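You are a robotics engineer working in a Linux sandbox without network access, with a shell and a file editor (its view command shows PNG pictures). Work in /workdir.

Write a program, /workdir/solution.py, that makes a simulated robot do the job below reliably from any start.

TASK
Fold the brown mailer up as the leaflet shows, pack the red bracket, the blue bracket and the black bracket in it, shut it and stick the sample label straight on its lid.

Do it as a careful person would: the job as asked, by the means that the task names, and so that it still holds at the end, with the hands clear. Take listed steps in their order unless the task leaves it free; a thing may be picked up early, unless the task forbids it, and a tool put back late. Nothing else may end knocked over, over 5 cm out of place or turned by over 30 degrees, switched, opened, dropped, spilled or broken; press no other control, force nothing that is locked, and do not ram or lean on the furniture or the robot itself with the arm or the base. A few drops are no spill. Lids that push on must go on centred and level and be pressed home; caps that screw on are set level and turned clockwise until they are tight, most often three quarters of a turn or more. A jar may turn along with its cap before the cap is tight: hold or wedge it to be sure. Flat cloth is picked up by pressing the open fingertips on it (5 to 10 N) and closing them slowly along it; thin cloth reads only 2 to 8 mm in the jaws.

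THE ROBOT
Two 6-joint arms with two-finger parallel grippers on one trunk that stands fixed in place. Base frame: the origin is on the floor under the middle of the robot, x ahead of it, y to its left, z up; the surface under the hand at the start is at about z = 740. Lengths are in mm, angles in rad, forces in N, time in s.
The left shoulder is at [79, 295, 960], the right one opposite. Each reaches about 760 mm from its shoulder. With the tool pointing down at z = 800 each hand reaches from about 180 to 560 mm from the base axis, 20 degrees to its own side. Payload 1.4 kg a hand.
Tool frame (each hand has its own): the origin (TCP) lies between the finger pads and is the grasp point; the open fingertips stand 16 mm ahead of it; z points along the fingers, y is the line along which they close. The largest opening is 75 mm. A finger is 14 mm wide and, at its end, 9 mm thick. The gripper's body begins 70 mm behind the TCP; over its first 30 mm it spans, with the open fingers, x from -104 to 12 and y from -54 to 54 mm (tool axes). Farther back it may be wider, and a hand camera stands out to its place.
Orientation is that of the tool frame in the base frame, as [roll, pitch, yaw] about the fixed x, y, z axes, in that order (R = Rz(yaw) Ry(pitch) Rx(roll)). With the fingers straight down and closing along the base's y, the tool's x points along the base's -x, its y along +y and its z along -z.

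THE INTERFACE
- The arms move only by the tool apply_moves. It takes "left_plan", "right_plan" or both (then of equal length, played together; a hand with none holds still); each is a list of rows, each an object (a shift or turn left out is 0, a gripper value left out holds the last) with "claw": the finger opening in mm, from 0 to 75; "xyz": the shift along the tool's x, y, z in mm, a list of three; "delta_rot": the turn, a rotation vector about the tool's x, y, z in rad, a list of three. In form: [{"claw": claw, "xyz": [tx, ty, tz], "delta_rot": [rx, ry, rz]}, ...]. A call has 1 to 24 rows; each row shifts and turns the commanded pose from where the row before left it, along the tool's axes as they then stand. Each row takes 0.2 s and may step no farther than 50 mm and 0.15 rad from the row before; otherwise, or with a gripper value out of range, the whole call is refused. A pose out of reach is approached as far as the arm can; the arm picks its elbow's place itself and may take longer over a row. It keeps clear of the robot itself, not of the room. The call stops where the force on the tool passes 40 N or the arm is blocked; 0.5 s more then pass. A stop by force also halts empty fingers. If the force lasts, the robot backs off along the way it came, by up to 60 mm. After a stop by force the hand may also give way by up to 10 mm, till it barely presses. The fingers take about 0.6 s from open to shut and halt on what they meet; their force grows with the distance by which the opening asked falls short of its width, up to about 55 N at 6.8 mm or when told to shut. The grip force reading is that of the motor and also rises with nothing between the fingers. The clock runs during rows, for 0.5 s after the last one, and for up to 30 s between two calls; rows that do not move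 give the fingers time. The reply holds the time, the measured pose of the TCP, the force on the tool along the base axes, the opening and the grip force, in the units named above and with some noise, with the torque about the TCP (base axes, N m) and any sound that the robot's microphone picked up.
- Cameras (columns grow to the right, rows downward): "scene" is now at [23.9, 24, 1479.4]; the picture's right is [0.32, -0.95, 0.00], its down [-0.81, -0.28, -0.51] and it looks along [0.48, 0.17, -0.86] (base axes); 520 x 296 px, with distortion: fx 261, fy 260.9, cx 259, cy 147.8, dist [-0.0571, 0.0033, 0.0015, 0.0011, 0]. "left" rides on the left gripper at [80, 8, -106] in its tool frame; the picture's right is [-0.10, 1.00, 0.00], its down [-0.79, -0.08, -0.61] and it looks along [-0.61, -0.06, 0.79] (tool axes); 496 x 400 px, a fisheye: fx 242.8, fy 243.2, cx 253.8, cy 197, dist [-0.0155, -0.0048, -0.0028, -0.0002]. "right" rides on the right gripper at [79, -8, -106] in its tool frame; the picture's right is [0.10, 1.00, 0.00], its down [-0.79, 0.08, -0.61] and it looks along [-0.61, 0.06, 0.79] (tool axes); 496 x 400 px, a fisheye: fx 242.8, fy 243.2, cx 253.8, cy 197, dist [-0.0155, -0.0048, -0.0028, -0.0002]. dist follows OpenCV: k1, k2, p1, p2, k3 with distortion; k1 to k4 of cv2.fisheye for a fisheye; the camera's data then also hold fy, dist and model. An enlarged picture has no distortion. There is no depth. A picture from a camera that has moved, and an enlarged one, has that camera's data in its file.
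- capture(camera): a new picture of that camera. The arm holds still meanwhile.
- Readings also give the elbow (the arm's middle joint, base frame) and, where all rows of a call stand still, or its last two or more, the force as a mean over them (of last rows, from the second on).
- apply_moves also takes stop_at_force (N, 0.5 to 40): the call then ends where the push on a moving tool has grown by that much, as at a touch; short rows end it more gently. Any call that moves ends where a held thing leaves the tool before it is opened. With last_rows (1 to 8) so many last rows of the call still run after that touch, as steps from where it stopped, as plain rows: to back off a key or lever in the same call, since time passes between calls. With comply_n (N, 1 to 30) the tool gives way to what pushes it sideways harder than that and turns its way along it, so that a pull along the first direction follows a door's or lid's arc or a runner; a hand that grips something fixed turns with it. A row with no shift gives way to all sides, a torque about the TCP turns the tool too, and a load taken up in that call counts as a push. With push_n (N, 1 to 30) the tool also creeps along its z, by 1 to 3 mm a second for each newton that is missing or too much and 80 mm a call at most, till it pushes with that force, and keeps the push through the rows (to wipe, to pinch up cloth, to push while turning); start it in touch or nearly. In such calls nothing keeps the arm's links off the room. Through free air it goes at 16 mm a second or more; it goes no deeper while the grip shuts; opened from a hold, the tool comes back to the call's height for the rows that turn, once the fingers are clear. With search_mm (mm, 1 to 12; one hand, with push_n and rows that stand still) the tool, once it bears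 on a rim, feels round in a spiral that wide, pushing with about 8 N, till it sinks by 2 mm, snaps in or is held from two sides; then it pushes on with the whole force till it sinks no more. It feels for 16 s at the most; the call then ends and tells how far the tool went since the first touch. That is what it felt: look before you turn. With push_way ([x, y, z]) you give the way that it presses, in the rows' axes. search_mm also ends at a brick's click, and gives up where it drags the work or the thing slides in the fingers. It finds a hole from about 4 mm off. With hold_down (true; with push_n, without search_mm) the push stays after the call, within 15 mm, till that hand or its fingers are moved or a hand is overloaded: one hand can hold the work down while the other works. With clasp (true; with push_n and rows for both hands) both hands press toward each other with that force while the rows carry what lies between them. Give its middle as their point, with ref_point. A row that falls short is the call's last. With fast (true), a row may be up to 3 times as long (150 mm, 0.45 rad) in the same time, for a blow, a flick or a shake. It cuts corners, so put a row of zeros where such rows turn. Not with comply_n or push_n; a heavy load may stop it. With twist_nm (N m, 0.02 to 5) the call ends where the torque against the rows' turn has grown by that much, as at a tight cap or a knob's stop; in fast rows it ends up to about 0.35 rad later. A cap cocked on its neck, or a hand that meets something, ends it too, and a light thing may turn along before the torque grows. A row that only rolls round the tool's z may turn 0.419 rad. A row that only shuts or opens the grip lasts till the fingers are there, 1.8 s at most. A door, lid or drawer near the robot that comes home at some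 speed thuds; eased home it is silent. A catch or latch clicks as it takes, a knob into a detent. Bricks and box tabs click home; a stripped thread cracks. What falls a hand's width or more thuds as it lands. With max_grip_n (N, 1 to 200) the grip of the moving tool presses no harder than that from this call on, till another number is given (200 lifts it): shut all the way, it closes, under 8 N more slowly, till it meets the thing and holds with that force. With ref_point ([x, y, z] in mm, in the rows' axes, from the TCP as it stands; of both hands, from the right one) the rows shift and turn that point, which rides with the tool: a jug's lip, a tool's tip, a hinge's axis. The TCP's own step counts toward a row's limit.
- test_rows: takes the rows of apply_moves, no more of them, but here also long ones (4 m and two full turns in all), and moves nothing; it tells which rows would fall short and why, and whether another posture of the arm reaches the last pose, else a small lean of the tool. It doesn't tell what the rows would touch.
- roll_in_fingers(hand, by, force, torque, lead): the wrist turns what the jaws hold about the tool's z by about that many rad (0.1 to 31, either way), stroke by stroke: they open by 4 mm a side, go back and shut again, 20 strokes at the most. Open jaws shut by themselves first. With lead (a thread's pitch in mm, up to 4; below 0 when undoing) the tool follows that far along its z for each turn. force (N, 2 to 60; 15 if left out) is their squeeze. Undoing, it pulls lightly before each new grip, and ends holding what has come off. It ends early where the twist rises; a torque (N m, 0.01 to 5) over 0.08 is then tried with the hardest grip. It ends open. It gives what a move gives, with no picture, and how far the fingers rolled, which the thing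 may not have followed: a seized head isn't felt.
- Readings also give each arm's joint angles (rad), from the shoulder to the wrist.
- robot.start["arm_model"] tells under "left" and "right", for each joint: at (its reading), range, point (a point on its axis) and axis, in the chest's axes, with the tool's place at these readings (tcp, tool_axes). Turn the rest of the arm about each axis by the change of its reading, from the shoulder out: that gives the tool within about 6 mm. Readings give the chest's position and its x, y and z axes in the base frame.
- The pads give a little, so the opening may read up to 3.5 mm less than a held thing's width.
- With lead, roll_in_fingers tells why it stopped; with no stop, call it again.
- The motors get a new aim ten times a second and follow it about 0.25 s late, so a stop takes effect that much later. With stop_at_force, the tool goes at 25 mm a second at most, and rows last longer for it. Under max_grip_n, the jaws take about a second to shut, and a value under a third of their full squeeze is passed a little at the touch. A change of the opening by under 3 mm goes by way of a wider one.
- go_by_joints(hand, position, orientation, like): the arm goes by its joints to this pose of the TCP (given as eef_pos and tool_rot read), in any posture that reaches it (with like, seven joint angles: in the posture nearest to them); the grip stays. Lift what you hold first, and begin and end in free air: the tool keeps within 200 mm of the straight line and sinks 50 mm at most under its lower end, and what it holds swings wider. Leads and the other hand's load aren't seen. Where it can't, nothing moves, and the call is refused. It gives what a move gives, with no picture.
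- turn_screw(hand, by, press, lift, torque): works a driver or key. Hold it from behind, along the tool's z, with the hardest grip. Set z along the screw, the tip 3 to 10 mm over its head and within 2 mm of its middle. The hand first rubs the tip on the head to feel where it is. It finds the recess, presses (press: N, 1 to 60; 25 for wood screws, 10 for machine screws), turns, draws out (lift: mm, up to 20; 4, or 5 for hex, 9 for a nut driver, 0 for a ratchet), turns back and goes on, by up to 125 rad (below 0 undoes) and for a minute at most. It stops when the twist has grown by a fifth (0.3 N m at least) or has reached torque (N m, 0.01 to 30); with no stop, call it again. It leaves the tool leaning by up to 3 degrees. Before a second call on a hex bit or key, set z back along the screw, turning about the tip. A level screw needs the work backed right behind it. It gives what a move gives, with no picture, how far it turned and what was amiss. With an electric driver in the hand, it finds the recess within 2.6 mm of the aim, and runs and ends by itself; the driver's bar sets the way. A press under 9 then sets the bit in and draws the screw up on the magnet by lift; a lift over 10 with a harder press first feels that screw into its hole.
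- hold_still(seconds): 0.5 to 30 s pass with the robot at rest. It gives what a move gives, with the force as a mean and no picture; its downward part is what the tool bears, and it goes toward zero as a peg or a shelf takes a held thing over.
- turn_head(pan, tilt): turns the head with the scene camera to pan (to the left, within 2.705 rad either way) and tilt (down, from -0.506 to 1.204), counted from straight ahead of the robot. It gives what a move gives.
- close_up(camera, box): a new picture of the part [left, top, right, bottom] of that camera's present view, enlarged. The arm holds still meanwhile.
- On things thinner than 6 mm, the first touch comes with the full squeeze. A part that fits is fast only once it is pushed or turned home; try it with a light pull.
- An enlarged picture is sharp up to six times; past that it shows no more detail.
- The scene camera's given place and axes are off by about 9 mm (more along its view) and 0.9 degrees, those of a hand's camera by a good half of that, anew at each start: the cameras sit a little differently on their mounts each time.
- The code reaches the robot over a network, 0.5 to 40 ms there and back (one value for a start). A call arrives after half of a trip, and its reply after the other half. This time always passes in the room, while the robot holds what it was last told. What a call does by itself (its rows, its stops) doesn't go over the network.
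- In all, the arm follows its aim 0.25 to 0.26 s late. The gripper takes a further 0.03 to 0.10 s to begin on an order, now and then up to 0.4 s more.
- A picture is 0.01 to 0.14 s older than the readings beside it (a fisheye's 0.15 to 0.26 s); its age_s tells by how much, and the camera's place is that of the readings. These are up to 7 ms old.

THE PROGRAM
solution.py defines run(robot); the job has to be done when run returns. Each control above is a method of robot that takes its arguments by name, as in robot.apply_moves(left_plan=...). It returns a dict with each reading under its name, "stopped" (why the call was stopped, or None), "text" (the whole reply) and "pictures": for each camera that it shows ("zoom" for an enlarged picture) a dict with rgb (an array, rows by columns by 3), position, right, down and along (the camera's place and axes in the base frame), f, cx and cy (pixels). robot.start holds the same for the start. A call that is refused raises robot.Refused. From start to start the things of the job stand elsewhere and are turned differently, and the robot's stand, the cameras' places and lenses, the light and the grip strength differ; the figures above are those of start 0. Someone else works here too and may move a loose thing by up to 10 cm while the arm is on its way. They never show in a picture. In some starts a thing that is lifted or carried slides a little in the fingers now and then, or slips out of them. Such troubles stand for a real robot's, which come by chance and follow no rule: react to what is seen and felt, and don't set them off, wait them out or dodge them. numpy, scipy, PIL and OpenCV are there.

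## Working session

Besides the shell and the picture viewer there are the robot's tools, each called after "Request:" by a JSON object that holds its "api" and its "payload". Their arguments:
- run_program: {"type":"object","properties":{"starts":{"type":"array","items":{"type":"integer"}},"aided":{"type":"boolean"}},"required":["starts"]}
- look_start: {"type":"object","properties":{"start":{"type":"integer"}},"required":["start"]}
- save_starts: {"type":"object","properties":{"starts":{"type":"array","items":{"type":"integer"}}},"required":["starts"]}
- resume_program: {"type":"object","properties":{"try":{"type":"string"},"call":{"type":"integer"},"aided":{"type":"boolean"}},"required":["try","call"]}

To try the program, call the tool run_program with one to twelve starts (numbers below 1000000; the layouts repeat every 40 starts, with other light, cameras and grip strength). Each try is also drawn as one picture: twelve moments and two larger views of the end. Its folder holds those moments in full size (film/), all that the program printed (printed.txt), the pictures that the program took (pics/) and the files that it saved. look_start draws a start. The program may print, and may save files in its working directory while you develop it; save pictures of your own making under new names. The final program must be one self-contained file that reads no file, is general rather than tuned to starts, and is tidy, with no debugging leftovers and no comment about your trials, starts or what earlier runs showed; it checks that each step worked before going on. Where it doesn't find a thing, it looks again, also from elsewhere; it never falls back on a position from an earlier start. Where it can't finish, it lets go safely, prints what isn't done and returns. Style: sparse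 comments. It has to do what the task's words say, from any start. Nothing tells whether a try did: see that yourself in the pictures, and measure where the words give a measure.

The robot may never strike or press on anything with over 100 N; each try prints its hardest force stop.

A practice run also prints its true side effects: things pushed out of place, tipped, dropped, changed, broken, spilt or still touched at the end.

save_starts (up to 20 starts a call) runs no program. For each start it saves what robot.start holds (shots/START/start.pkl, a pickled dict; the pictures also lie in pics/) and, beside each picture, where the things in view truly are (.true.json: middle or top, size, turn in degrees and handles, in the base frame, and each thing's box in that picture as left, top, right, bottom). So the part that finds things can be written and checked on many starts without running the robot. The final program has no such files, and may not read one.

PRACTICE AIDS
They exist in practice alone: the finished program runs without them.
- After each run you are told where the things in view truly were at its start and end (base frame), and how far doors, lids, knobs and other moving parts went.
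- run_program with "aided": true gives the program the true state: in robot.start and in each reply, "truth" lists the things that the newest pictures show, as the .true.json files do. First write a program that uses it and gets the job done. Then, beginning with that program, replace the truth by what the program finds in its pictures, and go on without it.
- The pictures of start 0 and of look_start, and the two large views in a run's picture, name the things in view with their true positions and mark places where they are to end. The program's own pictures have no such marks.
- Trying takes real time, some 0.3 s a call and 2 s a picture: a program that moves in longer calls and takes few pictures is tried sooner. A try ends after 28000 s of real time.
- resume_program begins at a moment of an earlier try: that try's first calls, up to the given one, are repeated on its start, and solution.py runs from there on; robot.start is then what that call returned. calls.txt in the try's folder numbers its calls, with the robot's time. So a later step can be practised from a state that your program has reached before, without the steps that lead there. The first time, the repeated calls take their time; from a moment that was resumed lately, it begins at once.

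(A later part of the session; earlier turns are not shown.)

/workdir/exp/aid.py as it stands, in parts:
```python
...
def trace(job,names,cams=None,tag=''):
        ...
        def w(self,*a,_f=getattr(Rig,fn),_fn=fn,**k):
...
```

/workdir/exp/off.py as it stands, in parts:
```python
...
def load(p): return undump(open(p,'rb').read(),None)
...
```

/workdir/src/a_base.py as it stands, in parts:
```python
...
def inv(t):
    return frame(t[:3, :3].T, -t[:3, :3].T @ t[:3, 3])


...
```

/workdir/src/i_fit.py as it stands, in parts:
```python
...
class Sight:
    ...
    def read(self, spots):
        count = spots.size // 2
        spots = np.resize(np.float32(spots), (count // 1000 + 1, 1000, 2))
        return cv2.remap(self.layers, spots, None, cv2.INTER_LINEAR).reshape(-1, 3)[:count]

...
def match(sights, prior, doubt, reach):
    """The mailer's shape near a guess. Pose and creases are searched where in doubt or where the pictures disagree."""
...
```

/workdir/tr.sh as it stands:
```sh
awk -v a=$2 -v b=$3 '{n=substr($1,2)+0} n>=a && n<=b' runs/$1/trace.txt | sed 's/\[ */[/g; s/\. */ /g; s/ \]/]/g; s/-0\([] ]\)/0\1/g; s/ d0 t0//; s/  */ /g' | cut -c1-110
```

```bash
cd /workdir; cat tmp/cu.py; python3 tmp/cu.py 131 | cut -c1-200; echo; bash tr.sh 134_start42 355 374; echo;  bash tr.sh 134_start76 352 369
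```

```text
import sys,re,pickle,glob
sys.path.insert(0,'exp')
def recs(d):
    out=[]
    with open(d+'/obs.pkl','rb') as f:
        while True:
            try: r=pickle.load(f)
            except EOFError: break
            r.pop('views'); out.append(r)
    return out
for d in sorted(glob.glob('runs/%s_start*'%sys.argv[1])):
    try: L=open(d+'/trace.txt').read().splitlines()
    except: continue
    R=[r for r in recs(d) if r['kind']=='box']
    for l in L:
        m=re.match(r'#(\d+) m (\w) \[(.*?)\] err \[(.*?)\] \[(.*?)\] w([\d.]+)/75 g\d+ F(\d+)',l)
        if not m: continue
        p=[float(x) for x in m[3].split()]
        if abs(p[0])>160 and p[2]<9:
            n=int(m[1]); r=next((r for r in R if r['call']>n),None); b=[q for q in R if q['call']<n][-1]
            s='left' if m[2]=='l' else 'right'
            P=b['true'][0]
            import numpy as np
            print(d[-2:],n,m[2],p,m[4].replace('.',''),'F'+m[7],'before',[round(b['true'][1][s+x]) for x in (' outer',' top',' inner')],'after',[round(r['true'][1][s+x]) for x in (' outer',' top',' inner')],P[:2,3].round(),round(np.degrees(np.arctan2(P[1,0],P[0,0]))))
40 382 l [-181.0, -7.0, 3.0] -11  -9  -3 F8 before [0, 1, 1] after [0, 45, 24] [401. 182.] -100
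40 518 r [200.0, -10.0, 6.0]  30 -12   0 F15 before [0, 0, 0] after [0, 0, 14] [342. 252.] -90
40 528 r [183.0, -7.0, 4.0]  13 -10  -1 F8 before [0, 0, 0] after [0, 1, 1] [341. 249.] -90
40 578 r [203.0, -9.0, 6.0]  33 -11   1 F17 before [0, 1, 1] after [0, 1, 0] [402. 203.] -98
40 588 r [201.0, -7.0, 5.0]  31 -10  -0 F13 before [0, 1, 0] after [0, 1, 1] [400. 199.] -98
40 637 r [207.0, -14.0, 6.0]  37 -16  -0 F19 before [0, 1, 1] after [0, 0, 0] [358. 179.] -89
40 647 r [201.0, -13.0, 6.0]  31 -15   0 F16 before [0, 0, 0] after [0, 0, 14] [358. 172.] -90
40 766 r [207.0, -8.0, 7.0]  37 -10   1 F16 before [0, 1, 0] after [0, 0, 0] [378. 226.] -100
40 776 r [204.0, -5.0, 6.0] 34 -8  1 F15 before [0, 0, 0] after [0, 1, 1] [376. 220.] -100
42 330 l [-179.0, -4.0, 4.0] -10  -6  -2 F4 before [0, 1, 1] after [0, 36, 12] [420. 182.] -89
42 498 r [197.0, -5.0, 6.0] 27 -7 -0 F16 before [0, 0, 0] after [0, 1, 14] [462. 156.] -98
42 508 r [182.0, -7.0, 5.0] 12 -9 -1 F11 before [0, 1, 1] after [0, -1, 4] [462. 151.] -98
42 557 r [190.0, -10.0, 4.0]  21 -12  -2 F10 before [0, 0, 4] after [0, 5, 49] [407. 201.] -59
44 297 l [-182.0, -10.0, 3.0] -12 -12  -3 F9 before [0, 1, 1] after [0, 45, 17] [479. 183.] -79
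44 453 r [200.0, -10.0, 5.0]  30 -12  -1 F15 before [0, 0, 0] after [0, 45, 14] [418. 179.] -99
44 463 r [193.0, -8.0, 3.0]  23 -11  -2 F11 before [0, 0, 0] after [0, -1, 14] [416. 174.] -99
44 512 r [186.0, -12.0, 3.0]  17 -14  -3 F10 before [0, 0, 0] after [0, 6, 52] [378. 203.] -69
46 350 l [-177.0, -10.0, 5.0]  -7 -11  -2 F11 before [0, 1, 1] after [0, 36, 9] [439. 108.] -90
46 472 r [179.0, -13.0, 4.0]  10 -14  -3 F13 before [0, 0, 0] after [0, 0, 14] [399. 129.] -79
46 482 r [180.0, -13.0, 4.0]  10 -14  -3 F13 before [1, 0, 0] after [1, 24, 18] [400. 126.] -78
47 342 l [-180.0, -10.0, 3.0] -10 -12  -3 F9 before [0, 1, 1] after [0, 38, 12] [479. 155.] -69
47 487 r [198.0, -10.0, 5.0]  28 -12  -1 F15 before [0, 0, 0] after [0, 0, 14] [418. 198.] -98
47 497 r [187.0, -4.0, 3.0] 18 -7 -2 F9 before [1, 0, 0] after [1, 35, 7] [416. 193.] -98
49 278 l [-179.0, -5.0, 4.0] -10  -7  -1 F7 before [0, 1, 1] after [0, 34, 11] [417. 182.] -100
49 472 r [186.0, -12.0, 4.0]  16 -13  -3 F12 before [0, 0, 0] after [0, 45, 3] [474. 150.] -90
49 482 r [194.0, -4.0, 4.0] 25 -5 -2 F13 before [0, 3, 3] after [0, 35, 11] [475. 150.] -89
52 408 r [195.0, 0.0, 5.0] 26 -2 -1 F15 before [0, 0, 0] after [0, 0, 14] [437. 158.] -100
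52 418 r [184.0, -3.0, 3.0] 14 -5 -2 F10 before [0, 0, 0] after [0, -1, 5] [437. 158.] -100
52 466 r [191.0, -8.0, 5.0]  22 -10  -1 F13 before [0, -1, 5] after [0, 45, 46] [399. 155.] -90
56 293 l [-184.0, -7.0, 4.0] -14  -9  -2 F11 before [0, 1, 1] after [0, 45, 48] [443. 107.] -89
59 404 l [-178.0, -12.0, 3.0]  -8 -13  -3 F8 before [0, 1, 1] after [0, 45, 12] [419. 209.] -90
76 322 l [-177.0, -10.0, 4.0]  -7 -12  -2 F8 before [0, 1, 1] after [0, 36, 13] [460. 133.] -79
76 438 r [184.0, -11.0, 3.0]  14 -13  -3 F9 before [0, 0, 0] after [0, 1, 14] [418. 230.] -89
76 448 r [180.0, -13.0, 3.0]  10 -15  -2 F15 before [0, 1, 1] after [0, 1, 1] [418. 227.] -89
76 539 r [185.0, -6.0, 4.0] 15 -8 -2 F11 before [0, 1, 1] after [0, 38, 9] [493. 156.] -100
78 354 l [-181.0, -8.0, 4.0] -12 -10  -2 F9 before [0, 1, 1] after [0, 37, 9] [442. 108.] -90
78 468 r [179.0, 0.0, 4.0]  9 -2 -1 F10 before [0, 0, 0] after [0, 0, 0] [422. 178.] -99
78 478 r [180.0, -3.0, 4.0] 10 -5 -2 F9 before [0, 0, 0] after [0, 1, 14] [422. 177.] -98
78 527 r [183.0, -5.0, 4.0] 14 -7 -2 F9 before [0, 1, 1] after [0, -1, 14] [419. 224.] -70
78 537 r [183.0, -5.0, 4.0] 13 -7 -2 F10 before [1, -1, 0] after [1, 24, 22] [419. 219.] -70

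#357 m r [80 -4 15] err [2 1 -1] [0 -1 0] w35 6/36 g0 F3 
#358 m r [70 -4 9] err [0 1 1] [0 0 0] w35 6/36 g0 F2 
#359 m r [74 -6 3] err [4 -1 -4] [0 -1 0] w35 6/36 g0 F13 
#364 m l [-190 3 6] err [-1 0 1] [0 0 0] w75 0/75 g0 F3 
#365 m l [-189 2 5] err [-1 0 0] [0 1 0] w75 1/75 g0 F4 
#366 m l [-176 3 5] err [-5 1 -1] [0 1 0] w75 1/75 g0 F6 
#367 m l [-172 1 5] err [3 -1 0] [-1 0 0] w75 1/75 g0 F9 
#368 m l [-170 2 20] err [3 -1 -1] [0 0 0] w75 1/75 g0 F9 
#369 m l [-136 5 53] err [-7 2 1] [1 1 1] w26 2/26 g1 F3 
#370 w l [-135 5 53] err [-6 2 1] [1 1 1] w26 1/26 g1 F3 
#371 m l [-164 3 106] err [0 1 0] [0 0 0] w72 0/72 g0 F2 

#352 m r [81 -3 15] err [3 2 -1] [0 0 0] w35 4/36 g0 F2 
#353 m r [69 -4 10] err [-1 1 2] [0 0 0] w35 4/36 g0 F3 
#354 m r [71 -6 3] err [1 -1 -5] [0 -1 0] w35 4/36 g0 F15 
#359 m l [-186 -1 6] err [3 -3 2] [0 0 0] w74 5/75 g0 F3 
#360 m l [-188 -1 6] err [0 -3 0] [0 0 0] w74 4/75 g0 F7 
#361 m l [-173 -2 5] err [-3 -4 -1] [-1 1 0] w75 2/75 g2 F8 
#362 m l [-172 -2 5] err [2 -4 -1] [-1 0 0] w75 2/75 g2 F12 
#363 m l [-171 -2 20] err [3 -4 -2] [-1 -1 0] w75 2/75 g2 F10 
#364 m l [-132 6 51] err [-3 3 -1] [0 1 0] w26 1/26 g1 F7 
#365 w l [-132 6 51] err [-3 3 -1] [0 1 0] w26 0/26 g1 F4 
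#366 m l [-165 5 104] err [-1 3 -2] [0 0 0] w72 5/72 g0 F3 
```

```bash
cd /workdir; python3 tmp/cu.py 134 | awk '{k=$1$3; if (k!=last || $2>n+8) printf "\n%s %s:", $1,$3; last=k; n=$2; printf " [%s %s]", $2, $4; line=$0; sub(/.*before/,"",line); if (!(k line in seen)) {seen[k line]=1; printf "%s", line}}' | cut -c1-170; echo; for s in 44 76 52 79 51 59; do python3 lg.py 134:$s | awk '/^tuck_ears rig/{f=1} f' | cut -c1-280 | head -22; echo; done
```

```text
41 l: [476 [-188.0,] [0, 1, 1] after [0, 40, 47] [417. 153.] -101 [477 [-188.0,] [478 [-177.0,] [479 [-172.0,]
41 l: [1557 [-189.0,] [11, 23, 3] after [31, 29, 20] [416. 155.] -101 [1558 [-190.0,] [1559 [-173.0,]
41 l: [1678 [-191.0,] [11, 23, 2] after [30, 29, 20] [423. 153.] -98 [1679 [-191.0,] [1680 [-175.0,] [1681 [-163.0,]
42 l: [364 [-190.0,] [0, 1, 1] after [0, 15, 34] [402. 185.] -99 [365 [-189.0,] [366 [-176.0,] [367 [-172.0,]
44 l: [398 [-187.0,] [0, 1, 1] after [0, 40, 11] [459. 183.] -79 [399 [-187.0,] [400 [-173.0,] [401 [-172.0,]
44 r: [568 [195.0,] [0, 0, 0] after [0, 9, 48] [479. 105.] -89 [569 [196.0,]
47 l: [406 [-190.0,] [0, 1, 1] after [0, 7, 47] [517. 101.] -70 [407 [-190.0,] [408 [-177.0,] [409 [-172.0,]
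51 l: [454 [-188.0,] [0, 1, 1] after [0, 6, 50] [441. 129.] -80 [455 [-189.0,] [456 [-180.0,] [457 [-175.0,]
51 l: [776 [-189.0,] [12, 19, 6] after [30, 25, 19] [432. 157.] -80 [777 [-189.0,] [778 [-177.0,] [779 [-167.0,]
51 r: [1333 [195.0,] [0, 0, 0] after [0, 1, 1] [400. 213.] -100 [1334 [194.0,]
51 r: [1368 [184.0,] [0, 1, 1] after [0, 1, 1] [403. 215.] -101 [1369 [184.0,]
51 r: [1403 [180.0,] [0, 1, 1] after [0, 1, 1] [406. 215.] -101 [1404 [181.0,]
52 l: [371 [-189.0,] [0, 1, 1] after [0, 40, 12] [519. 107.] -70 [372 [-190.0,] [373 [-175.0,] [374 [-171.0,]
52 r: [529 [191.0,] [0, 0, 0] after [0, 40, 24] [439. 153.] -99 [530 [191.0,]
52 r: [543 [190.0,] [0, 0, 24] after [0, 0, 0] [439. 153.] -99 [544 [190.0,]
52 r: [555 [191.0,] [3, 1, 27] after [3, 8, 41] [439. 152.] -99 [556 [191.0,]
53 l: [392 [-188.0,] [0, 1, 1] after [0, 22, 27] [402. 157.] -100 [393 [-188.0,] [394 [-174.0,] [395 [-172.0,]
53 l: [1331 [-189.0,] [11, 16, 8] after [31, 25, 24] [420. 156.] -101 [1332 [-189.0,] [1333 [-172.0,] [1334 [-163.0,]
56 l: [310 [-192.0,] [0, 1, 1] after [0, 40, 43] [456. 132.] -120 [311 [-191.0,] [312 [-174.0,] [313 [-172.0,]
59 l: [469 [-189.0,] [0, 1, 1] after [0, 29, 17] [401. 207.] -100 [470 [-188.0,] [471 [-173.0,] [472 [-171.0,]
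59 r: [637 [193.0,] [0, 0, 0] after [0, -1, 12] [420. 252.] -91 [638 [192.0,]
59 r: [651 [193.0,] [1, -1, 0] after [0, 1, 1] [420. 252.] -91 [652 [192.0,]
59 r: [685 [184.0,] [0, 1, 1] after [0, 26, 9] [422. 259.] -90 [686 [185.0,]
63 l: [442 [-188.0,] [0, 1, 1] after [0, 35, 13] [419. 130.] -110 [443 [-189.0,] [444 [-174.0,] [445 [-172.0,]
76 l: [359 [-186.0,] [0, 1, 1] after [0, 31, 20] [460. 131.] -80 [360 [-188.0,] [361 [-173.0,] [362 [-172.0,]
76 r: [518 [198.0,] [0, 0, 0] after [0, 31, 17] [499. 131.] -100 [519 [198.0,]
79 l: [479 [-190.0,] [0, 1, 1] after [0, 34, 8] [380. 109.] -119 [480 [-190.0,] [481 [-174.0,] [482 [-172.0,]
79 r: [731 [191.0,] [1, 0, 0] after [1, 40, 5] [439. 234.] -89 [732 [191.0,]
79 r: [745 [191.0,] [0, 1, 5] after [0, 21, 22] [439. 234.] -89 [746 [191.0,]

tuck_ears rig #489 1329s; place (440 255 -100) 18 ['-4', '-99'] 31s; #492 lw=-2; #515 rt=-3; tuck_ear right room 1; #523 rfe=81; tuck_ear right room 0; #534 rbe=91
raise_flap rig #542 1510s; place (480 105 -90) 13 ['-5'] 39s; #559 tuck=-0 rbe=94; #577 rt=22 ri=35; #591 ro=40 rt=19 ri=7 rbe=91
close_side rig #599 1710s; place (500 80 -110) 9 [] 18s; #602 front=86 rbe=95; #613 tuck=4 rbe=92; #624 rw=-4; [643] heard: click, click; #646 (507 90 -107) d12 ro=90 rt=91 ri=89; ERR#646 rfe:82/90; #654 (505 85 -108) d5 rt=80 ri=100 rfe=90 rw=-7
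pack bla #654 1864s; black bracket in scene off [-88. 457.] -58.0; place (460 105 -70) 12 ['-99'] 3s; #660 lfe=87; no black bracket in left; no black bracket in scene; black bracket in left off [ 4. -5.] 3.0
pack red #702 1953s; carry right room 1
pack blu #729 2003s
fold_flaps #754 2046s; place (400 -120 -100) 13 [] 8s; #757 front=89; #773 rw=-11; #780 tuck=1; #790 rw=32; #794 lw=2; #804 (400 -121 -99) d4 lid=-3 tuck=4 rw=170; #816 back=88 tuck=48 lw=-1; #829 tuck=51 lt=82 lw=31 rw=173; #833 lfe=85; #847 (401 -119 -98) d5 back=91 lid=24 tuck
shut #855 2399s; #859 tuck=51 rw=103; [865] right meet 15.0; #867 rfe=93(x3)
WTT shut lid: a hand fell short; withdraw #871; [873] left meet 18.0; #884 back=62 lid=59 tuck=47 lw=63 rbe=89; ERR#884 back:62/90 lw:63/103 lid:59/20; #892 back=90 lid=21 tuck=50 lw=104
shut #892 2478s; [902] right meet 7.0; [907] right forearm leant 5 N; #914 (423 55 -81) d9 front=85 lid=47 tuck=86; #921 (429 49 -78) d11 lid=20 tuck=48
shut #921 2552s; [931] right meet 9.0; #934 (429 49 -78) d5 front=88 rw=106(x4)
WTT shut lid: a hand fell short; withdraw #938; [940] left meet 17.0; #951 back=63 lid=58 tuck=40 lw=70 rw=103; ERR#951 back:63/91 lw:70/103 lid:58/20 tuck:40/50; #959 back=91 lid=21 tuck=48 lw=104
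shut #959 2621s; [969] right meet 15.0; #971 (428 48 -78) d4 rfe=95(x3)
WTT shut lid: a hand fell short; withdraw #974; [976] left meet 18.0; #987 back=56 lid=67 tuck=39 lw=69 rw=98; #995 back=91 lid=21 tuck=48 lw=104 rw=103
shut #995 2694s

tuck_ears rig #438 1213s; place (420 230 -100) 19 ['-2', '-5'] 25s; #455 rw=-8; tuck_ear right room -2; #472 rfe=74; tuck_ear right room 1; #483 rbe=89
raise_flap rig #492 1406s; place (500 130 -100) 19 ['11'] 34s; #495 back=85 tuck=3; #506 ri=6; #527 rt=33 ri=15; #530 rt=37 ri=12; #541 ro=19; #544 lw=5 rt=33; #555 ro=33 ri=0; #564 lw=2
close_side rig #564 1634s; place stay 11 [] 2s; [603] heard: click, click; #606 (505 138 -98) d7 ro=90 rt=90 ri=96 rfe=85; #614 (503 134 -99) d5 rt=80 ri=100 rfe=90
pack bla #614 1763s; no blue bracket in scene; no blue bracket in scene; place (460 80 -60) 19 ['-99'] 3s; black bracket in left off [2. 5.] -1.0
pack red #657 1855s; no blue bracket in scene; no blue bracket in scene; red bracket in left off [-1. -8.] -2.0; carry left room 3; #681 lt=79 lfe=86
pack blu #685 1899s; no blue bracket in scene; no blue bracket in scene; blue bracket in left off [ -0. -10.] 1.0; in carry; withdraw #690; #698 tuck=-0; in carry
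WTT pack blue bracket: right hand has no room; withdraw #700
pack blu #707 1938s; no blue bracket in scene; no blue bracket in scene; in carry; withdraw #709; in carry
WTT pack blue bracket: left hand has no room; withdraw #713
pack blu #720 1958s

tuck_ears rig #462 1264s; place (440 155 -100) 22 ['17', '15'] 19s; #496 rfe=84; #500 tuck=-0; tuck_ear right room 1; #508 lw=1 rbe=85
raise_flap rig #517 1464s; place stay 19 ['15'] 5s; #538 rt=11 ri=12; #541 rt=7 ri=16; #550 ro=3 ri=19 rbe=81; #553 rbe=84; #561 ro=24 rt=14 ri=37; #564 ro=7 rt=7 ri=21; #578 ro=39 ri=16; #587 rbe=88
close_side rig #587 1658s; place stay 15 [] 2s; #590 back=83 lw=3; #632 (443 158 -95) d10 ro=78 rt=28 ri=67 rfe=77; ERR#632 ri:67/25 rt:28/65 rfe:77/87; #641 (443 160 -97) d6 ro=53 ri=54 rbe=83
close_side rig #641 1803s; place stay 11 [] 2s; #644 rt=23 rfe=82; ERR#652 ri:54/22 rt:24/53; [673] heard: click, click; #676 ro=90 rt=108 ri=78; ERR#676 ri:78/99 rt:108/80 rbe:82/90; #685 rt=80 ri=100 rfe=90 rbe=90
pack bla #685 1916s; place (380 5 -100) 15 ['-99'] 4s
pack red #730 2018s; #746 (372 86 -88) d84 lid=-4 rt=83 ri=104 rw=-4; ERR#746 4views; #756 lid=-1
pack blu #760 2092s
fold_flaps #786 2144s; place stay -7 [] 20s; #789 lfe=93; #806 lw=31; #810 back=86 lid=-3; #821 lw=172; bend right room 2; #833 tuck=52; #837 rfe=87; bend right room 0; #847 rw=31; fold_wing right room 3; #863 (373 98 -94) d18 lw=103 rw=173; place (500 205 -160) 16 ['49'] 19s; #8
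shut #872 2490s; #883 (508 198 -161) d6 lid=-5 lfe=95 rfe=85; #893 front=83 lid=41 tuck=96 rw=105; #899 front=90 lid=35 tuck=65
shut #899 2562s; #903 rbe=85 rw=102; #910 rw=104; #919 (505 203 -161) d4 lid=72 tuck=103; ERR#919 tuck:103/93
press_lid #925 2626s; #928 rbe=83; #937 front=92 lid=94; ERR#937 tuck:103/83 front:92/84
lay_label #937 2653s; no sample label in scene
smooth_label #965 2718s; label [-0. 3.] 1.4
end #989 2759s

tuck_ears rig #635 1671s; place (420 205 -120) 14 ['-15', '-99'] 16s; #650 (410 203 -120) d10; #653 lw=0; tuck_ear right room 3; #684 (417 209 -116) d5 rfe=87; tuck_ear right room 4; #696 (422 216 -112) d14 rfe=78 rbe=80 rw=45; #705 (420 213 -118) d17
raise_flap rig #705 1891s; place (440 230 -90) 15 ['-3'] 12s; #708 back=84; #719 (439 235 -89) d5 front=88 rfe=75; #729 back=87 lid=-3 tuck=0; curl right room -4; #740 rt=5 rbe=77; ERR#740 rw:42/57; #743 lw=-3 rw=57; curl right room -2; #754 back=85 ro=3 rt=27 ri=16; #768 front=8
close_side rig #777 2125s; place (400 255 -80) 10 [] 5s; #791 lw=0; #836 (407 268 -72) d22 ro=98 rt=86 ri=102; ERR#836 rfe:86/109 ri:102/4 rt:86/59 rbe:85/104; #842 (394 275 -68) d19 ro=90 rt=84; ERR#842 rw:56/76 ri:103/4 rt:84/56; seat right room 0; seat right room -0; #857 ri=1
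close_side rig #857 2332s; place (400 255 -80) 10 [] 7s; #860 ro=88; ERR#860 ri:106/8 rt:82/56; #871 (414 255 -77) d15 ro=81 rfe=78 rbe=68; ERR#871 ri:106/12; #874 lid=-0 lo=91 rt=80; ERR#874 rfe:78/88 ri:106/12 rbe:68/88; #885 (413 253 -79) d14 ro=77 ri=108 rbe=74; #888 front=88
pack bla #942 2544s; place (380 55 -110) 15 ['-108'] 2s; #948 rw=90; #960 rw=86
pack red #985 2621s
pack blu #1012 2667s; carry right room -5
fold_flaps #1039 2719s; place (320 -120 -110) 4 [] 4s; #1066 lt=82; #1076 rw=174; #1088 tuck=52; #1092 lw=-2; #1102 lw=33; #1107 lid=-3 li=103 lbe=86; #1123 (326 -127 -105) d12 back=88 lid=24 lt=85 lw=170 rw=103; place (420 130 -70) 14 ['9'] 17s; #1130 (320 -100 -97) d5 tuck=58 l
shut #1130 2978s; #1133 lid=21; shut left room -2; in shut
WTT shut lid: right hand has no room; withdraw #1137; #1145 (313 -99 -93) d10 tuck=53
shut #1149 3003s; place (340 105 -140) 13 [] 25s; in haul; withdraw #1149; shut left room -5; in shut
WTT shut lid: right hand has no room; withdraw #1160; #1168 (307 -99 -89) d10 tuck=48
shut #1172 3065s

tuck_ears rig #1264 3333s; place (400 205 -100) 18 ['8', '0'] 15s; #1268 front=82; tuck_ear right room 2; #1300 rfe=75; tuck_ear right room 3; #1312 rbe=88; #1320 (400 214 -100) d11 lo=97
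raise_flap rig #1320 3488s; place stay 12 ['0'] 13s; [1337] (right hand): arm was blocked (hand on something outside)
WTT raise right flap: (right hand): arm was blocked (hand on something outside); withdraw #1337; #1349 tuck=4 ri=6 rw=-4; #1355 lo=89 rw=-7
raise_flap rig #1355 3569s; place stay 13 ['1'] 14s; #1358 tuck=2(x2)
WTT raise right flap: (right hand): arm was blocked (hand on something outside); withdraw #1372; #1384 lw=-0; #1390 lw=4
raise_flap rig #1390 3653s; place stay 14 ['0'] 15s(x2)
WTT raise right flap: (right hand): arm was blocked (hand on something outside); withdraw #1407; #1419 tuck=-1 lw=1 ri=3; #1425 lw=4
raise_flap rig #1425 3746s

tuck_ears rig #556 1582s; place (420 230 -120) 13 ['-15', '-99'] 23s; #590 rfe=81; #602 (423 235 -115) d12 rfe=76 rbe=79 rw=43; #611 (420 233 -119) d13 rfe=73
raise_flap rig #611 1786s; place (420 255 -90) 17 ['-99'] 23s; #635 lid=-2; curl right room -1; #646 rt=3 ri=-4; #649 tuck=-3; curl right room -2; [655] (right hand): arm was blocked (hand on something outside)
WTT raise right flap: (right hand): arm was blocked (hand on something outside); withdraw #655; #667 (422 259 -89) d7 lid=1 rt=-5 ri=6 rw=53
raise_flap rig #673 1963s; place stay 19 ['-99'] 11s; curl right room -1; #694 ro=8 rt=29; #697 rw=55; #708 ro=38 rt=17 rfe=81
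close_side rig #717 2117s; place (400 205 -100) 5 [] 21s; #720 tuck=-0; pin left room 1; #743 (397 202 -99) d5 rbe=82; roll right room 1; #777 (398 203 -97) d4 ro=67 rt=33 ri=150 rfe=85 rbe=85 rw=91; ERR#777 ri:150/7; #786 (400 214 -101) d14 ro=49 rfe=81 rbe=81 rw=87
raise_flap rig #786 2308s; place stay 11 ['3'] 15s; in unfurl
WTT raise right flap: right hand has no room; withdraw #793; #801 lw=4 rt=15 ri=14; #805 rt=18
close_side rig #805 2378s; place (380 255 -80) 4 [] 19s; #808 ri=10; pin left room 3; #830 rt=21 rbe=88; #864 ro=63 rt=42 ri=65; ERR#864 rt:42/89 ri:65/13; #873 (376 254 -80) d7 lid=-2 lw=0 rfe=77
raise_flap rig #873 2557s; place stay 29 ['3'] 13s; #876 rfe=82 rbe=83 rw=92; ERR#876 ri:65/13; in unfurl
WTT raise right flap: right hand has no room; withdraw #880; #888 rt=86 ri=16 rfe=85
raise_flap rig #892 2627s; place stay 17 ['-9'] 12s; in unfurl
WTT raise right flap: right hand has no room; withdraw #899; #907 rt=97 ri=5; #911 rbe=86
raise_flap rig #911 2686s
```

```bash
cd /workdir; for s in 63 56 53; do python3 lg.py 134:$s | awk '/^raise_flap/{f=1} f' | cut -c1-240 | head -6; echo; done; bash tr.sh 134_start76 410 428; ls runs/134_start42/pics | sed -n '1,400p' | grep -E "^4[56]" | tr '\n' ' '; cat tmp/v.py; sed -n 1,60p src/c_box.py
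```

```text
raise_flap lef #413 1014s; place (420 130 -110) 19 ['20'] 19s; #417 lo=0; #451 lt=28 li=17; #465 tuck=3 lo=39 lt=22 li=4
close_side lef #474 1204s; place stay 22 [] 1s; #496 front=86 back=87; [515] (left hand): 40N; #523 tilt10 lo=90 lt=78 li=100; ERR#523 lo:90/71 lt:78/39 li:100/76 pose(410 140 -99) 6views
WTT roll left wall over: mailer doesn't lie on bench as it should; withdraw #523; #555 (387 140 -97) d46 front=79 back=84 tuck=-1 lo=52 lt=37 li=67 rw=-5; ERR#555 6views; #562 ri=3
raise_flap lef #562 1636s; place (420 130 -100) 24 ['16'] 10s; #566 li=64 rw=-7; #577 (416 133 -100) d5 lt=41; #581 lw=-0; [586] left meet 5.0; #588 lfe=88; unfurl left room -5; [590] right forearm leant 7 N; #596 lo=13 lt=5 li=25 lfe=84; #
close_side lef #620 1804s; place stay 12 [] 1s; #642 front=86 back=88 lw=8; #678 (421 129 -96) d12 back=85 lo=50 lt=26 li=70
raise_flap lef #687 1971s; place stay 8 ['8'] 8s; unfurl left room -3(x2); #706 back=82 lo=13 lt=6 li=24; #720 lo=36 lt=9 li=17; #729 front=83

raise_flap lef #282 768s; place (460 130 -120) 9 ['-99'] 23s; #297 (454 133 -119) d7 back=79; #319 lt=17 li=33; #322 lt=14 li=36; #333 front=80 lo=38 li=15 ro=3; #342 lt=11
close_side lef #342 990s; place (440 105 -90) 13 [] 58s; #397 front=87 back=87 lo=35 lfe=79; #436 (434 104 -84) d15 front=82 back=82 lo=52 lt=26 li=68 lfe=82; #444 li=72 lfe=79
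raise_flap lef #444 1279s; place stay 18 ['13'] 3s; #462 lo=13 lt=14 li=13; #465 lfe=76; #476 front=80 lo=36 lt=19 li=7
close_side lef #484 1404s; place stay 13 [] 1s; #507 front=86 back=87 lo=25 lt=14 li=12; #543 (445 79 -80) d30 front=74 back=78 lo=31 lt=57 li=123; ERR#543 li:123/21 lt:57/42; #551 lo=22 lt=53 li=9
close_side lef #551 1575s; place (440 105 -100) 25 [] 8s; #558 lo=25; #573 ro=0; #592 front=88 lo=14 lw=0; #627 (439 104 -98) d6 front=83 back=81 lid=3 lo=52 lt=34 li=69; #635 lt=41 li=64
raise_flap lef #635 1792s; place stay 25 ['25'] 2s; #653 lo=14 lt=1 li=29; #656 lt=5 li=26 rw=-11; #667 front=80 lo=35 lt=20 li=7; #675 lt=17 ro=3

raise_flap lef #380 1002s; place stay 23 ['13'] 2s; #401 lt=22 li=24; #415 lo=39 lt=12 li=11
close_side lef #423 1134s; place stay 13 [] 2s; #445 (398 160 -97) d7 front=80 back=86; #482 (401 155 -96) d7 back=83 lo=54 li=86; ERR#482 li:86/68 lt:14/33; #490 lt=15
raise_flap lef #490 1322s; place stay 20 ['10'] 2s; #493 tuck=-0 li=83; #508 lo=13 lt=3 li=29; #522 lo=35 lt=13 li=13
close_side lef #530 1445s; place stay 11 [] 3s; #552 back=87 rw=-10; #591 (406 148 -92) d14 back=83 lo=54 lt=7 li=90; #599 lfe=88
raise_flap lef #599 1617s; place (420 155 -100) 19 ['19'] 15s; #603 back=80 lid=3 lw=-0 rbe=-14; #621 rw=-7; #636 lo=14 lt=2 li=27 lfe=85; #650 lo=37 lt=11 li=15
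close_side lef #658 1785s; place stay 19 [] 1s; #680 back=87 rw=-10; #718 (419 153 -97) d9 back=81 lo=53 li=84

#414 m l [-205 -3 38] err [-1 -1 -3] [0 0 0] w70 2/70 g0 F4 
#415 m l [-175 0 41] err [-1 0 1] [0 0 0] w70 1/70 g0 F4 
#416 m l [-139 0 46] err [0 -1 5] [0 -1 0] w70 2/70 g0 F3 
#417 m l [-116 1 51] err [0 0 5] [0 -1 1] w62 2/62 g0 F3 
#418 m l [-95 5 62] err [-2 3 4] [0 0 1] w49 9/50 g0 F3 
#419 m l [-78 4 67] err [-1 3 5] [1 0 0] w49 9/50 g0 F3 
#420 m l [-74 5 65] err [0 3 7] [1 -1 0] w49 9/50 g0 F3 
#421 m l [-78 2 55] err [-5 0 1] [-1 0 2] w49 9/50 g2 F6 
#422 m l [-71 3 49] err [2 -2 3] [0 -1 0] w47 4/47 g0 F4 
#423 m l [-76 3 36] err [0 -2 -1] [-1 0 0] w41 3/41 g1 F6 
#424 m l [-80 4 31] err [0 -1 3] [0 0 0] w31 0/31 g0 F4 
#425 m l [-83 5 22] err [1 -1 5] [0 0 0] w23 8/24 g10 F4 
#427 m l [-89 7 18] err [2 1 6] [0 0 0] w11 8/11 g4 F9 
#428 m l [-76 -17 87] err [2 0 0] [1 0 0] w59 8/60 g0 F5 
exec(open('/workdir/exp/off.py').read())
import sys
run=sys.argv[1]; cols=int(sys.argv[2]); scale=float(sys.argv[3]); ims=[]
O=obs(run)
for a in sys.argv[4:]:
    c,_,cams=a.partition(':')
    o=min(O,key=lambda o:abs(o['call']-int(c)))
    for d in o['views']:
        if not cams or d['camera'][0] in cams:
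            im=mkview(d).pic['rgb']; f=min(1,520/im.shape[1],400/im.shape[0]); im=cv2.resize(im,None,fx=f,fy=f,interpolation=cv2.INTER_AREA); cv2.putText(im,str(o['call']),(4,16),0,0.6,(255,0,0),2); ims.append(im)
sheet(ims,cols,scale)


# ---------------------------------------------------------------- the mailer

CARD = 3.0
MID = CARD / 2
WALL_X, WALL_Y, EAR_X, WING_X = 93.4, 56.6, 90.2, 82.6
TOP_X, INNER_X, END_X = 151.4, 158.2, 213.8
LID_Y, TUCK_Y, END_Y = 114.5, 224.6, 277.0
SIDES = {"left": -1, "right": 1}


def both(half):
    return np.array(half + [(-x, y) for x, y in half[::-1] if x], float)


class Panel:
    """One stiff piece of the blank. Its frame sits on its crease, with x pointing across it and z inward."""

    def __init__(self, parent, origin, bearing, outline):
        self.parent = parent
        self.seat = flat(*origin, rad(bearing), MID)
        outline = np.array(outline, float)
        area = np.sum(outline[:, 0] * np.roll(outline[:, 1], -1) - outline[:, 1] * np.roll(outline[:, 0], -1))
        outline = outline if area > 0 else outline[::-1]
        self.outline = at(inv(self.seat), np.c_[outline, np.full(len(outline), MID)])
        self.length = self.outline[:, 0].max()
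        corners = self.outline[:, :2].astype(np.float32)
        grid = np.mgrid[8:self.length:14, -98:99:14].reshape(2, -1).T
        inside = [p for p in grid if cv2.pointPolygonTest(corners, tuple(map(float, p)), True) > 3]
        rim = [a + (b - a) * s for a, b in zip(corners, np.roll(corners, -1, 0))
               for s in np.arange(0, 1, 1 / np.ceil(np.linalg.norm(b - a) / 8))]
        self.points = np.pad(np.array(rim + inside), ((0, 0), (0, 1)))
        self.rim = self.points[:len(rim)]


def cut_panels():
    notch = [(0, -103.3), (5.5, -104.8), (9.5, -108.8), (11, -114.3)]
    ear = vec((90.2, 60), (138, 60), (142, 64), (142, 96.8), (117.5, 110.8), (90.2, 112.5))
    wing = vec((82.6, 117.7), (92.3, 119.2), (102.6, 125.6), (114.7, 138.7), (130.8, 164.3), (130.8, 201.2),
               (82.6, 217.6))
    tuck = [(77.1, TUCK_Y), (77.1, 253), (76.1, 260.7), (72.2, 268.4), (64.7, 274.5), (54.5, END_Y)]
    inner = [(53.9, INNER_X), (50.8, END_X), (41, END_X), (39.5, 216.5), (20, 216.5), (18.5, END_X)]
    panels = {
        "base": Panel(None, (0, 0), 0, both([(WALL_X, -WALL_Y), (WALL_X, WALL_Y)])),
        "front": Panel("base", (0, -WALL_Y), -90, both(notch + [(EAR_X, -114.3), (EAR_X, -WALL_Y)])),
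        "back": Panel("base", (0, WALL_Y), 90, both([(EAR_X, WALL_Y), (EAR_X, LID_Y)])),
        "lid": Panel("back", (0, LID_Y), 90, both([(WING_X, LID_Y), (WING_X, TUCK_Y)])),
        "tuck": Panel("lid", (0, TUCK_Y), 90, both(tuck))}
    for side, s in SIDES.items():
        bearing = 90 - 90 * s
        for name, parent, x, half in (("outer", "base", WALL_X, [(58.2, WALL_X), (58.2, TOP_X)]),
                                      ("top", side + " outer", TOP_X, [(53.9, TOP_X), (53.9, INNER_X)]),
                                      ("inner", side + " top", INNER_X, inner)):
            panels[side + " " + name] = Panel(parent, (s * x, 0), bearing, both(half)[:, ::-1] * (s, 1))
        panels[side + " front ear"] = Panel("front", (s * EAR_X, -80), bearing, ear * (s, -1))
        panels[side + " back ear"] = Panel("back", (s * EAR_X, 80), bearing, ear * (s, 1))
        panels[side + " wing"] = Panel("lid", (s * WING_X, 182), bearing, wing * (s, 1))
    return panels
```

```bash
cd /workdir; cat > tmp/ro.py <<'E'
import sys,re,pickle,glob,numpy as np
def recs(d):
    out=[]
    with open(d+'/obs.pkl','rb') as f:
        while True:
            try: r=pickle.load(f)
            except EOFError: break
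            r.pop('views'); out.append(r)
    return out
for run in sys.argv[1:]:
  for d in sorted(glob.glob('runs/%s_start*'%run)):
    try: L=open(d+'/trace.txt').read().splitlines()
    except: continue
    R=[r for r in recs(d) if r['kind']=='box']; T=[]
    for l in L:
        m=re.match(r'#(\d+) m (\w) \[(.*?)\] err \[(.*?)\] \[(.*?)\] w([\d.]+)/(\d+) g(\d+) F(\d+)',l)
        if m: T.append((int(m[1]),m[2],[float(x) for x in m[3].split()],[float(x) for x in m[4].split()],float(m[6]),int(m[7]),int(m[8]),int(m[9])))
    cnt={}
    for i,t in enumerate(T[:-6]):
        if t[5]==62 and T[i-1][5]==70 and T[i+1][5]==50:
            n=t[0]; s='left' if t[1]=='l' else 'right'; sg=-1 if t[1]=='l' else 1; cnt[s]=cnt.get(s,0)+1
            if cnt[s]>2: continue
            r=next((r for r in R if r['call']>n+6),None); b=[q for q in R if q['call']<n][-1]
            if r is None: continue
            mx=[max(q['true'][1][s+x] for q in R if q['call']<n and q['true'][1][s+' outer']<8 and s+x in q['true'][2]) for x in (' top',' inner')]
            A=lambda q:'%2.0f %2.0f %3.0f'%tuple(q['true'][1][s+x] for x in (' outer',' top',' inner'))
            e=np.linalg.inv(b['true'][0])@[q for q in R if q['call']>n-0][0]['prior'][0]
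            print(run[1:],d[-2:],t[1]+str(cnt[s]),'curl %2.0f %2.0f'%tuple(mx),'|',A(b),'>',A(r),'|','x',' '.join('%3.0f'%(sg*u[3][0]) for u in T[i:i+7]),'z',' '.join('%2.0f'%u[3][2] for u in T[i:i+8]),'pe',e[:2,3].round().astype(int))
E
python3 tmp/ro.py 131 134
```

```text
31 40 l1 curl 28 24 |  1 25   6 > 90 77 102 | x  -3   0   1   1  -1  -3  -3 z  7  3  1  2  1 -1 -3 -3 pe [0 0]
31 42 l1 curl 36 12 |  1 26  -2 > 90 80  99 | x   0   2   2   0   1  -1  -1 z  1 -2 -2  1  0  2 -1 -0 pe [ 0 -1]
31 42 r1 curl  5 49 | 36  3  27 > 51 25  75 | x  -2   3  -0  -2  -3  -3  -2 z  9  6  4  5  3 -0 -3 -3 pe [-3  0]
31 42 r2 curl  5 49 | 51 25  75 > 52 27  68 | x   1  16  27   2   3   1   1 z -1 -6 -9 -10 -13 -14 -21 -20 pe [-1  0]
31 44 l1 curl 33 17 |  1 26   0 > 90 79 100 | x   2   4   3  -0  -1  -2  -2 z  1 -1 -1  1  2  0 -1 -1 pe [1 0]
31 44 r1 curl  6 52 |  0  5  20 > 53 31  71 | x   3  18  28  31  27  -5  -7 z  1 -7 -9 -1  8 -8 -12 -8 pe [-1  1]
31 44 r2 curl  6 52 | 53 31  71 > 56 48  62 | x   9  25  37  41  45  46  42 z -10 -21 -24 -14 -8 -1  8 16 pe [-1  0]
31 46 l1 curl 36  9 |  2 26  -1 > 90 81  98 | x  -0   1   0  -1   7  11   9 z  5  3  2  5 -1  1  1  0 pe [0 0]
31 46 r1 curl 24 18 |  1 23   6 > 90 80  99 | x   1  18  27  29  -2  -7  -7 z  0 -8 -10 -2  2 -7 -11 -8 pe [-1  1]
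31 47 l1 curl 38 12 | 34 34  -1 > 90 81  98 | x  -4   3   0  -3  -0  -2  -1 z  5 -2  0  3 -1 -1 -3  0 pe [0 1]
31 47 r1 curl 35  7 | 38 27   0 > 90 80  99 | x  -2  13  20  -4  -5  -3  -3 z  2 -7 -12 -5 -7 -12 -17 -15 pe [-1  1]
31 49 l1 curl 34 11 |  1 27   2 > 90 82  97 | x   7  14  13   1  -1  -6  -5 z -2 -0  2 -3 -0  0 -5 -7 pe [ 0 -1]
31 49 r1 curl 35 11 |  0 30   4 > 90 79 100 | x   7   5   4   1  -2  -2  -2 z  5 -1 -4 -1 -5 -5 -6  1 pe [0 1]
31 52 r1 curl  7 46 | 41  6  18 > 52 31  72 | x   3  14  25  28  -1  -2  -2 z  4  0 -5  1  4  2 -0 -1 pe [0 1]
31 52 r2 curl  7 46 | 52 31  72 > 52 31  72 | x   2   5  10   1   3   2  -1 z  2  6  5  4 -4 -5 -10 -6 pe [0 1]
31 56 l1 curl  7 48 |  1  6  26 > 52 28  77 | x  -2  11   4   1   6  -1  -2 z  6  2 -2  0 -4  1 -1 -3 pe [-1 -1]
31 56 l2 curl  7 48 | 50 28  77 > 52 18  77 | x  -1   0   1   2   1   2  -1 z  2 -4 -7 -8 -10 -10 -16 -15 pe [ 0 -1]
31 59 l1 curl 37 12 |  1 28   0 > 90 81  98 | x  -3  -0   0  -0  -1  -3  -3 z  6  3  2  4  3  1  0  0 pe [-1  0]
31 76 l1 curl 36 13 |  1 29  -2 > 90 80  99 | x   0   1  -1   2   6  10   5 z  4  3  4  1 -0  1  4  2 pe [1 1]
31 76 r1 curl 38  9 | 36 31  -0 > 90 81  98 | x  -3  -1  -0  -1  -1  -1  -1 z  8  5  6  9  7  4  8 13 pe [-1  1]
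31 78 l1 curl 37  9 |  1 29  -1 > 90 80  99 | x  -1   5  -1  -1   5   9  14 z  5  8  6  8  4  5  6 12 pe [0 0]
31 78 r1 curl 24 22 |  1 22   7 > 85 60  16 | x   2  18  31  31  32  30  23 z  1 -8 -11 -1  7 17 26 35 pe [-1  0]
31 78 r2 curl 24 22 | 85 42   9 > 90 80 100 | x   1  10   3  -1  -1  -0  -0 z  1 -3 -3 -2 -6 -9 -13 -14 pe [0 0]
34 41 l1 curl  9 47 |  1  7  21 > 52 27  76 | x  -1  -1  -0   4   9  -3  -3 z  5  5  3  0 -2 -3 -6 -6 pe [0 1]
34 41 l2 curl  9 47 | 33 19   9 > 51 31  24 | x   4   4   9   7   6   7   9 z -1 -4 -1 -1 -3 -1 -1  5 pe [-1  1]
34 42 l1 curl 15 34 | 38 13  14 > 52 31  72 | x   8  13   7   3   0  -1  -2 z -1  2  0 -1 -3 -3 -6 -7 pe [ 1 -2]
34 42 l2 curl 15 34 | 34 24   6 > 45 30  17 | x   4   4   9   9  11   6  11 z  0 -2 -1 -0  2 -7 -6  7 pe [ 0 -2]
34 44 l1 curl 40 11 | 38 30  -2 > 90 79 100 | x  -1   6   9   0   3   6   1 z  5  5  8  4  3  2  5  1 pe [0 1]
34 44 r1 curl  9 48 |  1  8  18 > 90 79 100 | x   2  15  24  25   3  -6  -4 z  1 -8 -10 -3 -5 -10 -15 -14 pe [-2  0]
34 47 l1 curl  7 47 | 39  5  20 > 52 30  72 | x   0   2   3  -2  -1  -0  -1 z  2 -3 -3 -3 -4 -5 -10 -7 pe [0 1]
34 47 l2 curl  7 47 | 33 22   6 > 62 27  16 | x   4  11   8   8   8   8  11 z  1  0 -0  2  4 -5 -4  6 pe [0 0]
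34 51 l1 curl  6 50 | 40  4  22 > 51 31  71 | x  -1  11  -1  -3  -2  -3  -0 z  6  0  3  5  2 -1 -4 -2 pe [-1  1]
34 51 l2 curl  6 50 | 34 20   7 > 60 27  20 | x   2   3   7   7   8   5   6 z  3  2  1  3  6 -1 -2  0 pe [ 0 -1]
34 52 l1 curl 40 12 | 38 29  -1 > 90 83  96 | x  -3  -0   1  -0   1  -1  -3 z  6  4  1  3  2  0  1  1 pe [-1  0]
34 52 r1 curl  8 41 | 39  3  22 > 77 65  25 | x   4  19  29  33  36  34  29 z -2 -9 -13 -4  5 17 26 34 pe [0 1]
34 52 r2 curl  8 41 | 77 53  22 > 90 80  99 | x  -3  -0   2  -1  -1  -1  -1 z  1 -2 -5 -2 -5 -7 -8 -5 pe [0 1]
34 53 l1 curl 22 27 | 37 17   7 > 52 33  68 | x   1   0   2  -0  -1  -1  -1 z  2 -1 -2 -0 -2 -3 -6 -4 pe [0 0]
34 53 l2 curl 22 27 | 34 13  16 > 52 27  72 | x   2   0   2  -0  -1   2  -0 z  2  0 -1 -1 -3 -5 -9 -6 pe [ 0 -1]
34 56 l1 curl 10 43 | 38  8  22 > 52 24  71 | x   3   4   5  -2  -3  -2  -0 z  1 -1 -3 -2 -4 -8 -12 -6 pe [0 0]
34 56 l2 curl 10 43 | 34 23   5 > 34 42  21 | x   3   4   7   4   5   6  11 z  2 -0  1  2 -1 -2  3  7 pe [-1  0]
34 59 l1 curl 29 17 | 36 23   4 > 90 81  98 | x   1   1   2  -1  -1  -3  -3 z  2  1 -3 -0  1 -1 -1 -1 pe [0 0]
34 59 r1 curl 26  9 | 38 19   4 > 68 24   7 | x  -6   4  13  16  14  10   8 z  8  1 -3  1  3  7  9 20 pe [-1 -1]
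34 59 r2 curl 26  9 | 68 24   7 > 62 89  13 | x  -1  13   0  -1  -0  -3  -4 z 11  1 11 16 16 19 26 34 pe [-2  1]
34 63 l1 curl 35 13 | 39 28  -1 > 71 39  76 | x  -3   3   2   5   0  -1  -1 z  5  1  2  1  0 -1 -1  1 pe [1 0]
34 63 l2 curl 35 13 | 34 14  14 > 52 24  70 | x   2   0   3  -0  -0  -1   0 z  2  1  0  1  0 -1 -2 -1 pe [0 0]
34 76 l1 curl 31 20 | 39 26  -0 > 90 81  98 | x  -0   2   1  -0   5  -2   0 z  5  4  5  7  1  3 -1  3 pe [0 0]
34 76 r1 curl 31 17 |  1 29   5 > 90 79 100 | x   0  14  21  -2  -6  -5  -3 z  1 -7 -9 -0 -5 -9 -19 -20 pe [-1  1]
34 79 l1 curl 34  8 | 38 26  -1 > 90 80  99 | x   1   3   1   2   4  -1  -2 z  1 -0 -1  2 -3 -4 -3 -5 pe [-1  0]
34 79 r1 curl 21 22 |  4 21   4 > 92 59   4 | x   5  22  33  35  39  38  32 z -3 -13 -15 -5  2 15 24 33 pe [-1  1]
34 79 r2 curl 21 22 | 79 68  24 > 90 80 100 | x   2  19  -2  -3  -3  -3  -3 z -3 -10  0  1  0 -6 -12 -14 pe [-1  0]
```

```bash
cd /workdir; for a in "51 1330 1338" "51 1400 1408" "52 528 536" "52 543 547" "59 636 643" "59 650 656" "59 684 691" "76 517 524" "44 567 574" "79 730 737"; do set -- $a; echo "-- $a"; bash tr.sh 134_start$1 $2 $3 | grep " r "; done; sed -n '/def order/,/def forget/p;/def strain/,/^    def [a-r]/p' src/a_base.py
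```

```text
-- 51 1330 1338
#1333 m r [195 1 7] err [6 -1 2] [-1 -1 0] w74 7/75 g0 F4 
#1334 m r [194 -1 5] err [6 -3 -1] [-1 -1 0] w74 7/75 g0 F7 
-- 51 1400 1408
#1403 m r [180 1 8] err [-8 -1 3] [1 1 0] w75 1/75 g1 F5 
#1404 m r [181 1 7] err [-6 -1 1] [0 1 0] w74 8/75 g0 F10 
-- 52 528 536
#529 m r [191 1 6] err [2 -1 1] [0 0 0] w75 0/75 g0 F2 
#530 m r [191 0 5] err [3 -2 -1] [0 -1 0] w74 8/75 g0 F5 
-- 52 543 547
#543 m r [190 0 5] err [1 -2 0] [0 0 0] w74 7/75 g0 F7 
#544 m r [190 0 4] err [3 -2 -1] [0 -1 0] w74 6/75 g0 F7 
-- 59 636 643
#637 m r [193 2 6] err [5 1 1] [0 0 0] w74 8/75 g0 F2 
#638 m r [192 0 5] err [5 -1 -1] [0 -1 0] w74 8/75 g0 F4 
-- 59 650 656
#651 m r [193 -1 5] err [4 -2 0] [-1 -1 0] w74 6/75 g0 F4 
#652 m r [192 -2 5] err [5 -3 -2] [-1 -1 0] w74 5/75 g0 F8 
-- 59 684 691
#685 m r [184 1 8] err [-5 0 2] [0 1 0] w74 4/75 g0 F1 
#686 m r [185 1 5] err [-2 0 -1] [0 0 0] w74 3/75 g0 F7 
-- 76 517 524
#518 m r [198 -2 6] err [9 -4 1] [0 -1 0] w74 9/75 g0 F4 
#519 m r [198 -2 5] err [10 -4 -1] [0 -2 0] w74 9/75 g0 F7 
-- 44 567 574
#568 m r [195 2 6] err [7 0 1] [0 -1 -1] w75 1/75 g0 F3 
#569 m r [196 1 4] err [8 -1 -2] [0 -2 -1] w75 1/75 g0 F6 
-- 79 730 737
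#731 m r [191 3 7] err [3 2 1] [0 0 0] w75 0/75 g0 F3 
#732 m r [191 2 6] err [3 1 -1] [0 0 0] w75 0/75 g0 F5 
    def strain(self, q, force):
        """How far the command has to lead each joint for the tips to press with a force."""
        links = self.links(q)
        tip = links[-1] @ self.tool @ np.r_[self.contact, 1]
        return SOFT / 1000 * np.stack([dot(l[..., :3, :3] @ a, np.cross((tip - l @ np.r_[p, 1])[..., :3], force))
                                       for l, a, p in zip(links, self.axes, self.points)], -1)

    def stretch(self, a, b):
        """The gap between two postures. Much beyond 1, the robot takes the arm for blocked."""
        d = self.fk(a) - self.fk(b)
        return np.maximum(np.linalg.norm(d[..., :3, 3], axis=-1) / 96, np.linalg.norm(d[..., :3, :3], axis=(-2, -1)) / 0.395)

    def order(self, goal, push):
    def order(self, goal, push):
        """The next pose to command so that the tool is at goal while its tips press with push (N)."""
        q = self.solve(goal)
        if self.margin(q) < 0:
            raise Failed("a pose is out of the %s arm's reach" % self.hand)
        self.trend = np.clip(self.trend + (q - self.want) / 0.004, -1, 1)
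        self.aim, self.want, self.push = goal, q, push
        lead = DRAG * self.trend - self.bias
        if push.any():
            more = self.strain(q, push)
            full = self.stretch(q, q + more)
            lagging = max(self.stretch(q - self.lag, q + more) - full, 0)
            lead = lead + more * min(1, np.clip(1.13 - lagging, 0.5, 1) / full)
        return self.fk(np.clip(q + lead, self.limits[:, 0] + 0.015, self.limits[:, 1] - 0.015))

    @property
    def pose(self):
        return self.truly(self.q)


# ---------------------------------------------------------------- cameras

def camera_pose(pic):
    axes = np.column_stack([pic["right"], pic["down"], pic["along"]])
    return frame(Rotation.from_matrix(axes).as_matrix(), pic["position"])


def pixels(pic, q):
    x, y, z = q[..., 0], q[..., 1], q[..., 2]
    if pic.get("model") == "fisheye":
        r = np.hypot(x, y) + 1e-9
        th = np.arctan2(r, z)
        s = th * np.polyval(np.r_[pic["dist"][::-1], 1], th * th) / r
        u, v = x * s, y * s
    else:
        u, v = x / np.maximum(z, 1), y / np.maximum(z, 1)
        if pic.get("model") == "radial":
            k1, k2, p1, p2, k3 = pic["dist"]
            r2 = np.minimum(u * u + v * v, 3)
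            s = 1 + r2 * (k1 + r2 * (k2 + r2 * k3))
            u, v = (u * s + 2 * p1 * u * v + p2 * (r2 + 2 * u * u),
                    v * s + p1 * (r2 + 2 * v * v) + 2 * p2 * u * v)
    return np.stack([pic["cx"] + pic["f"] * u, pic["cy"] + pic.get("fy", pic["f"]) * v], -1)


def project(pic, cam, points):
    return pixels(pic, at(inv(cam), points))


def sample(image, uv):
    return map_coordinates(image, [uv[..., 1], uv[..., 0]], order=1, cval=np.nan)
```

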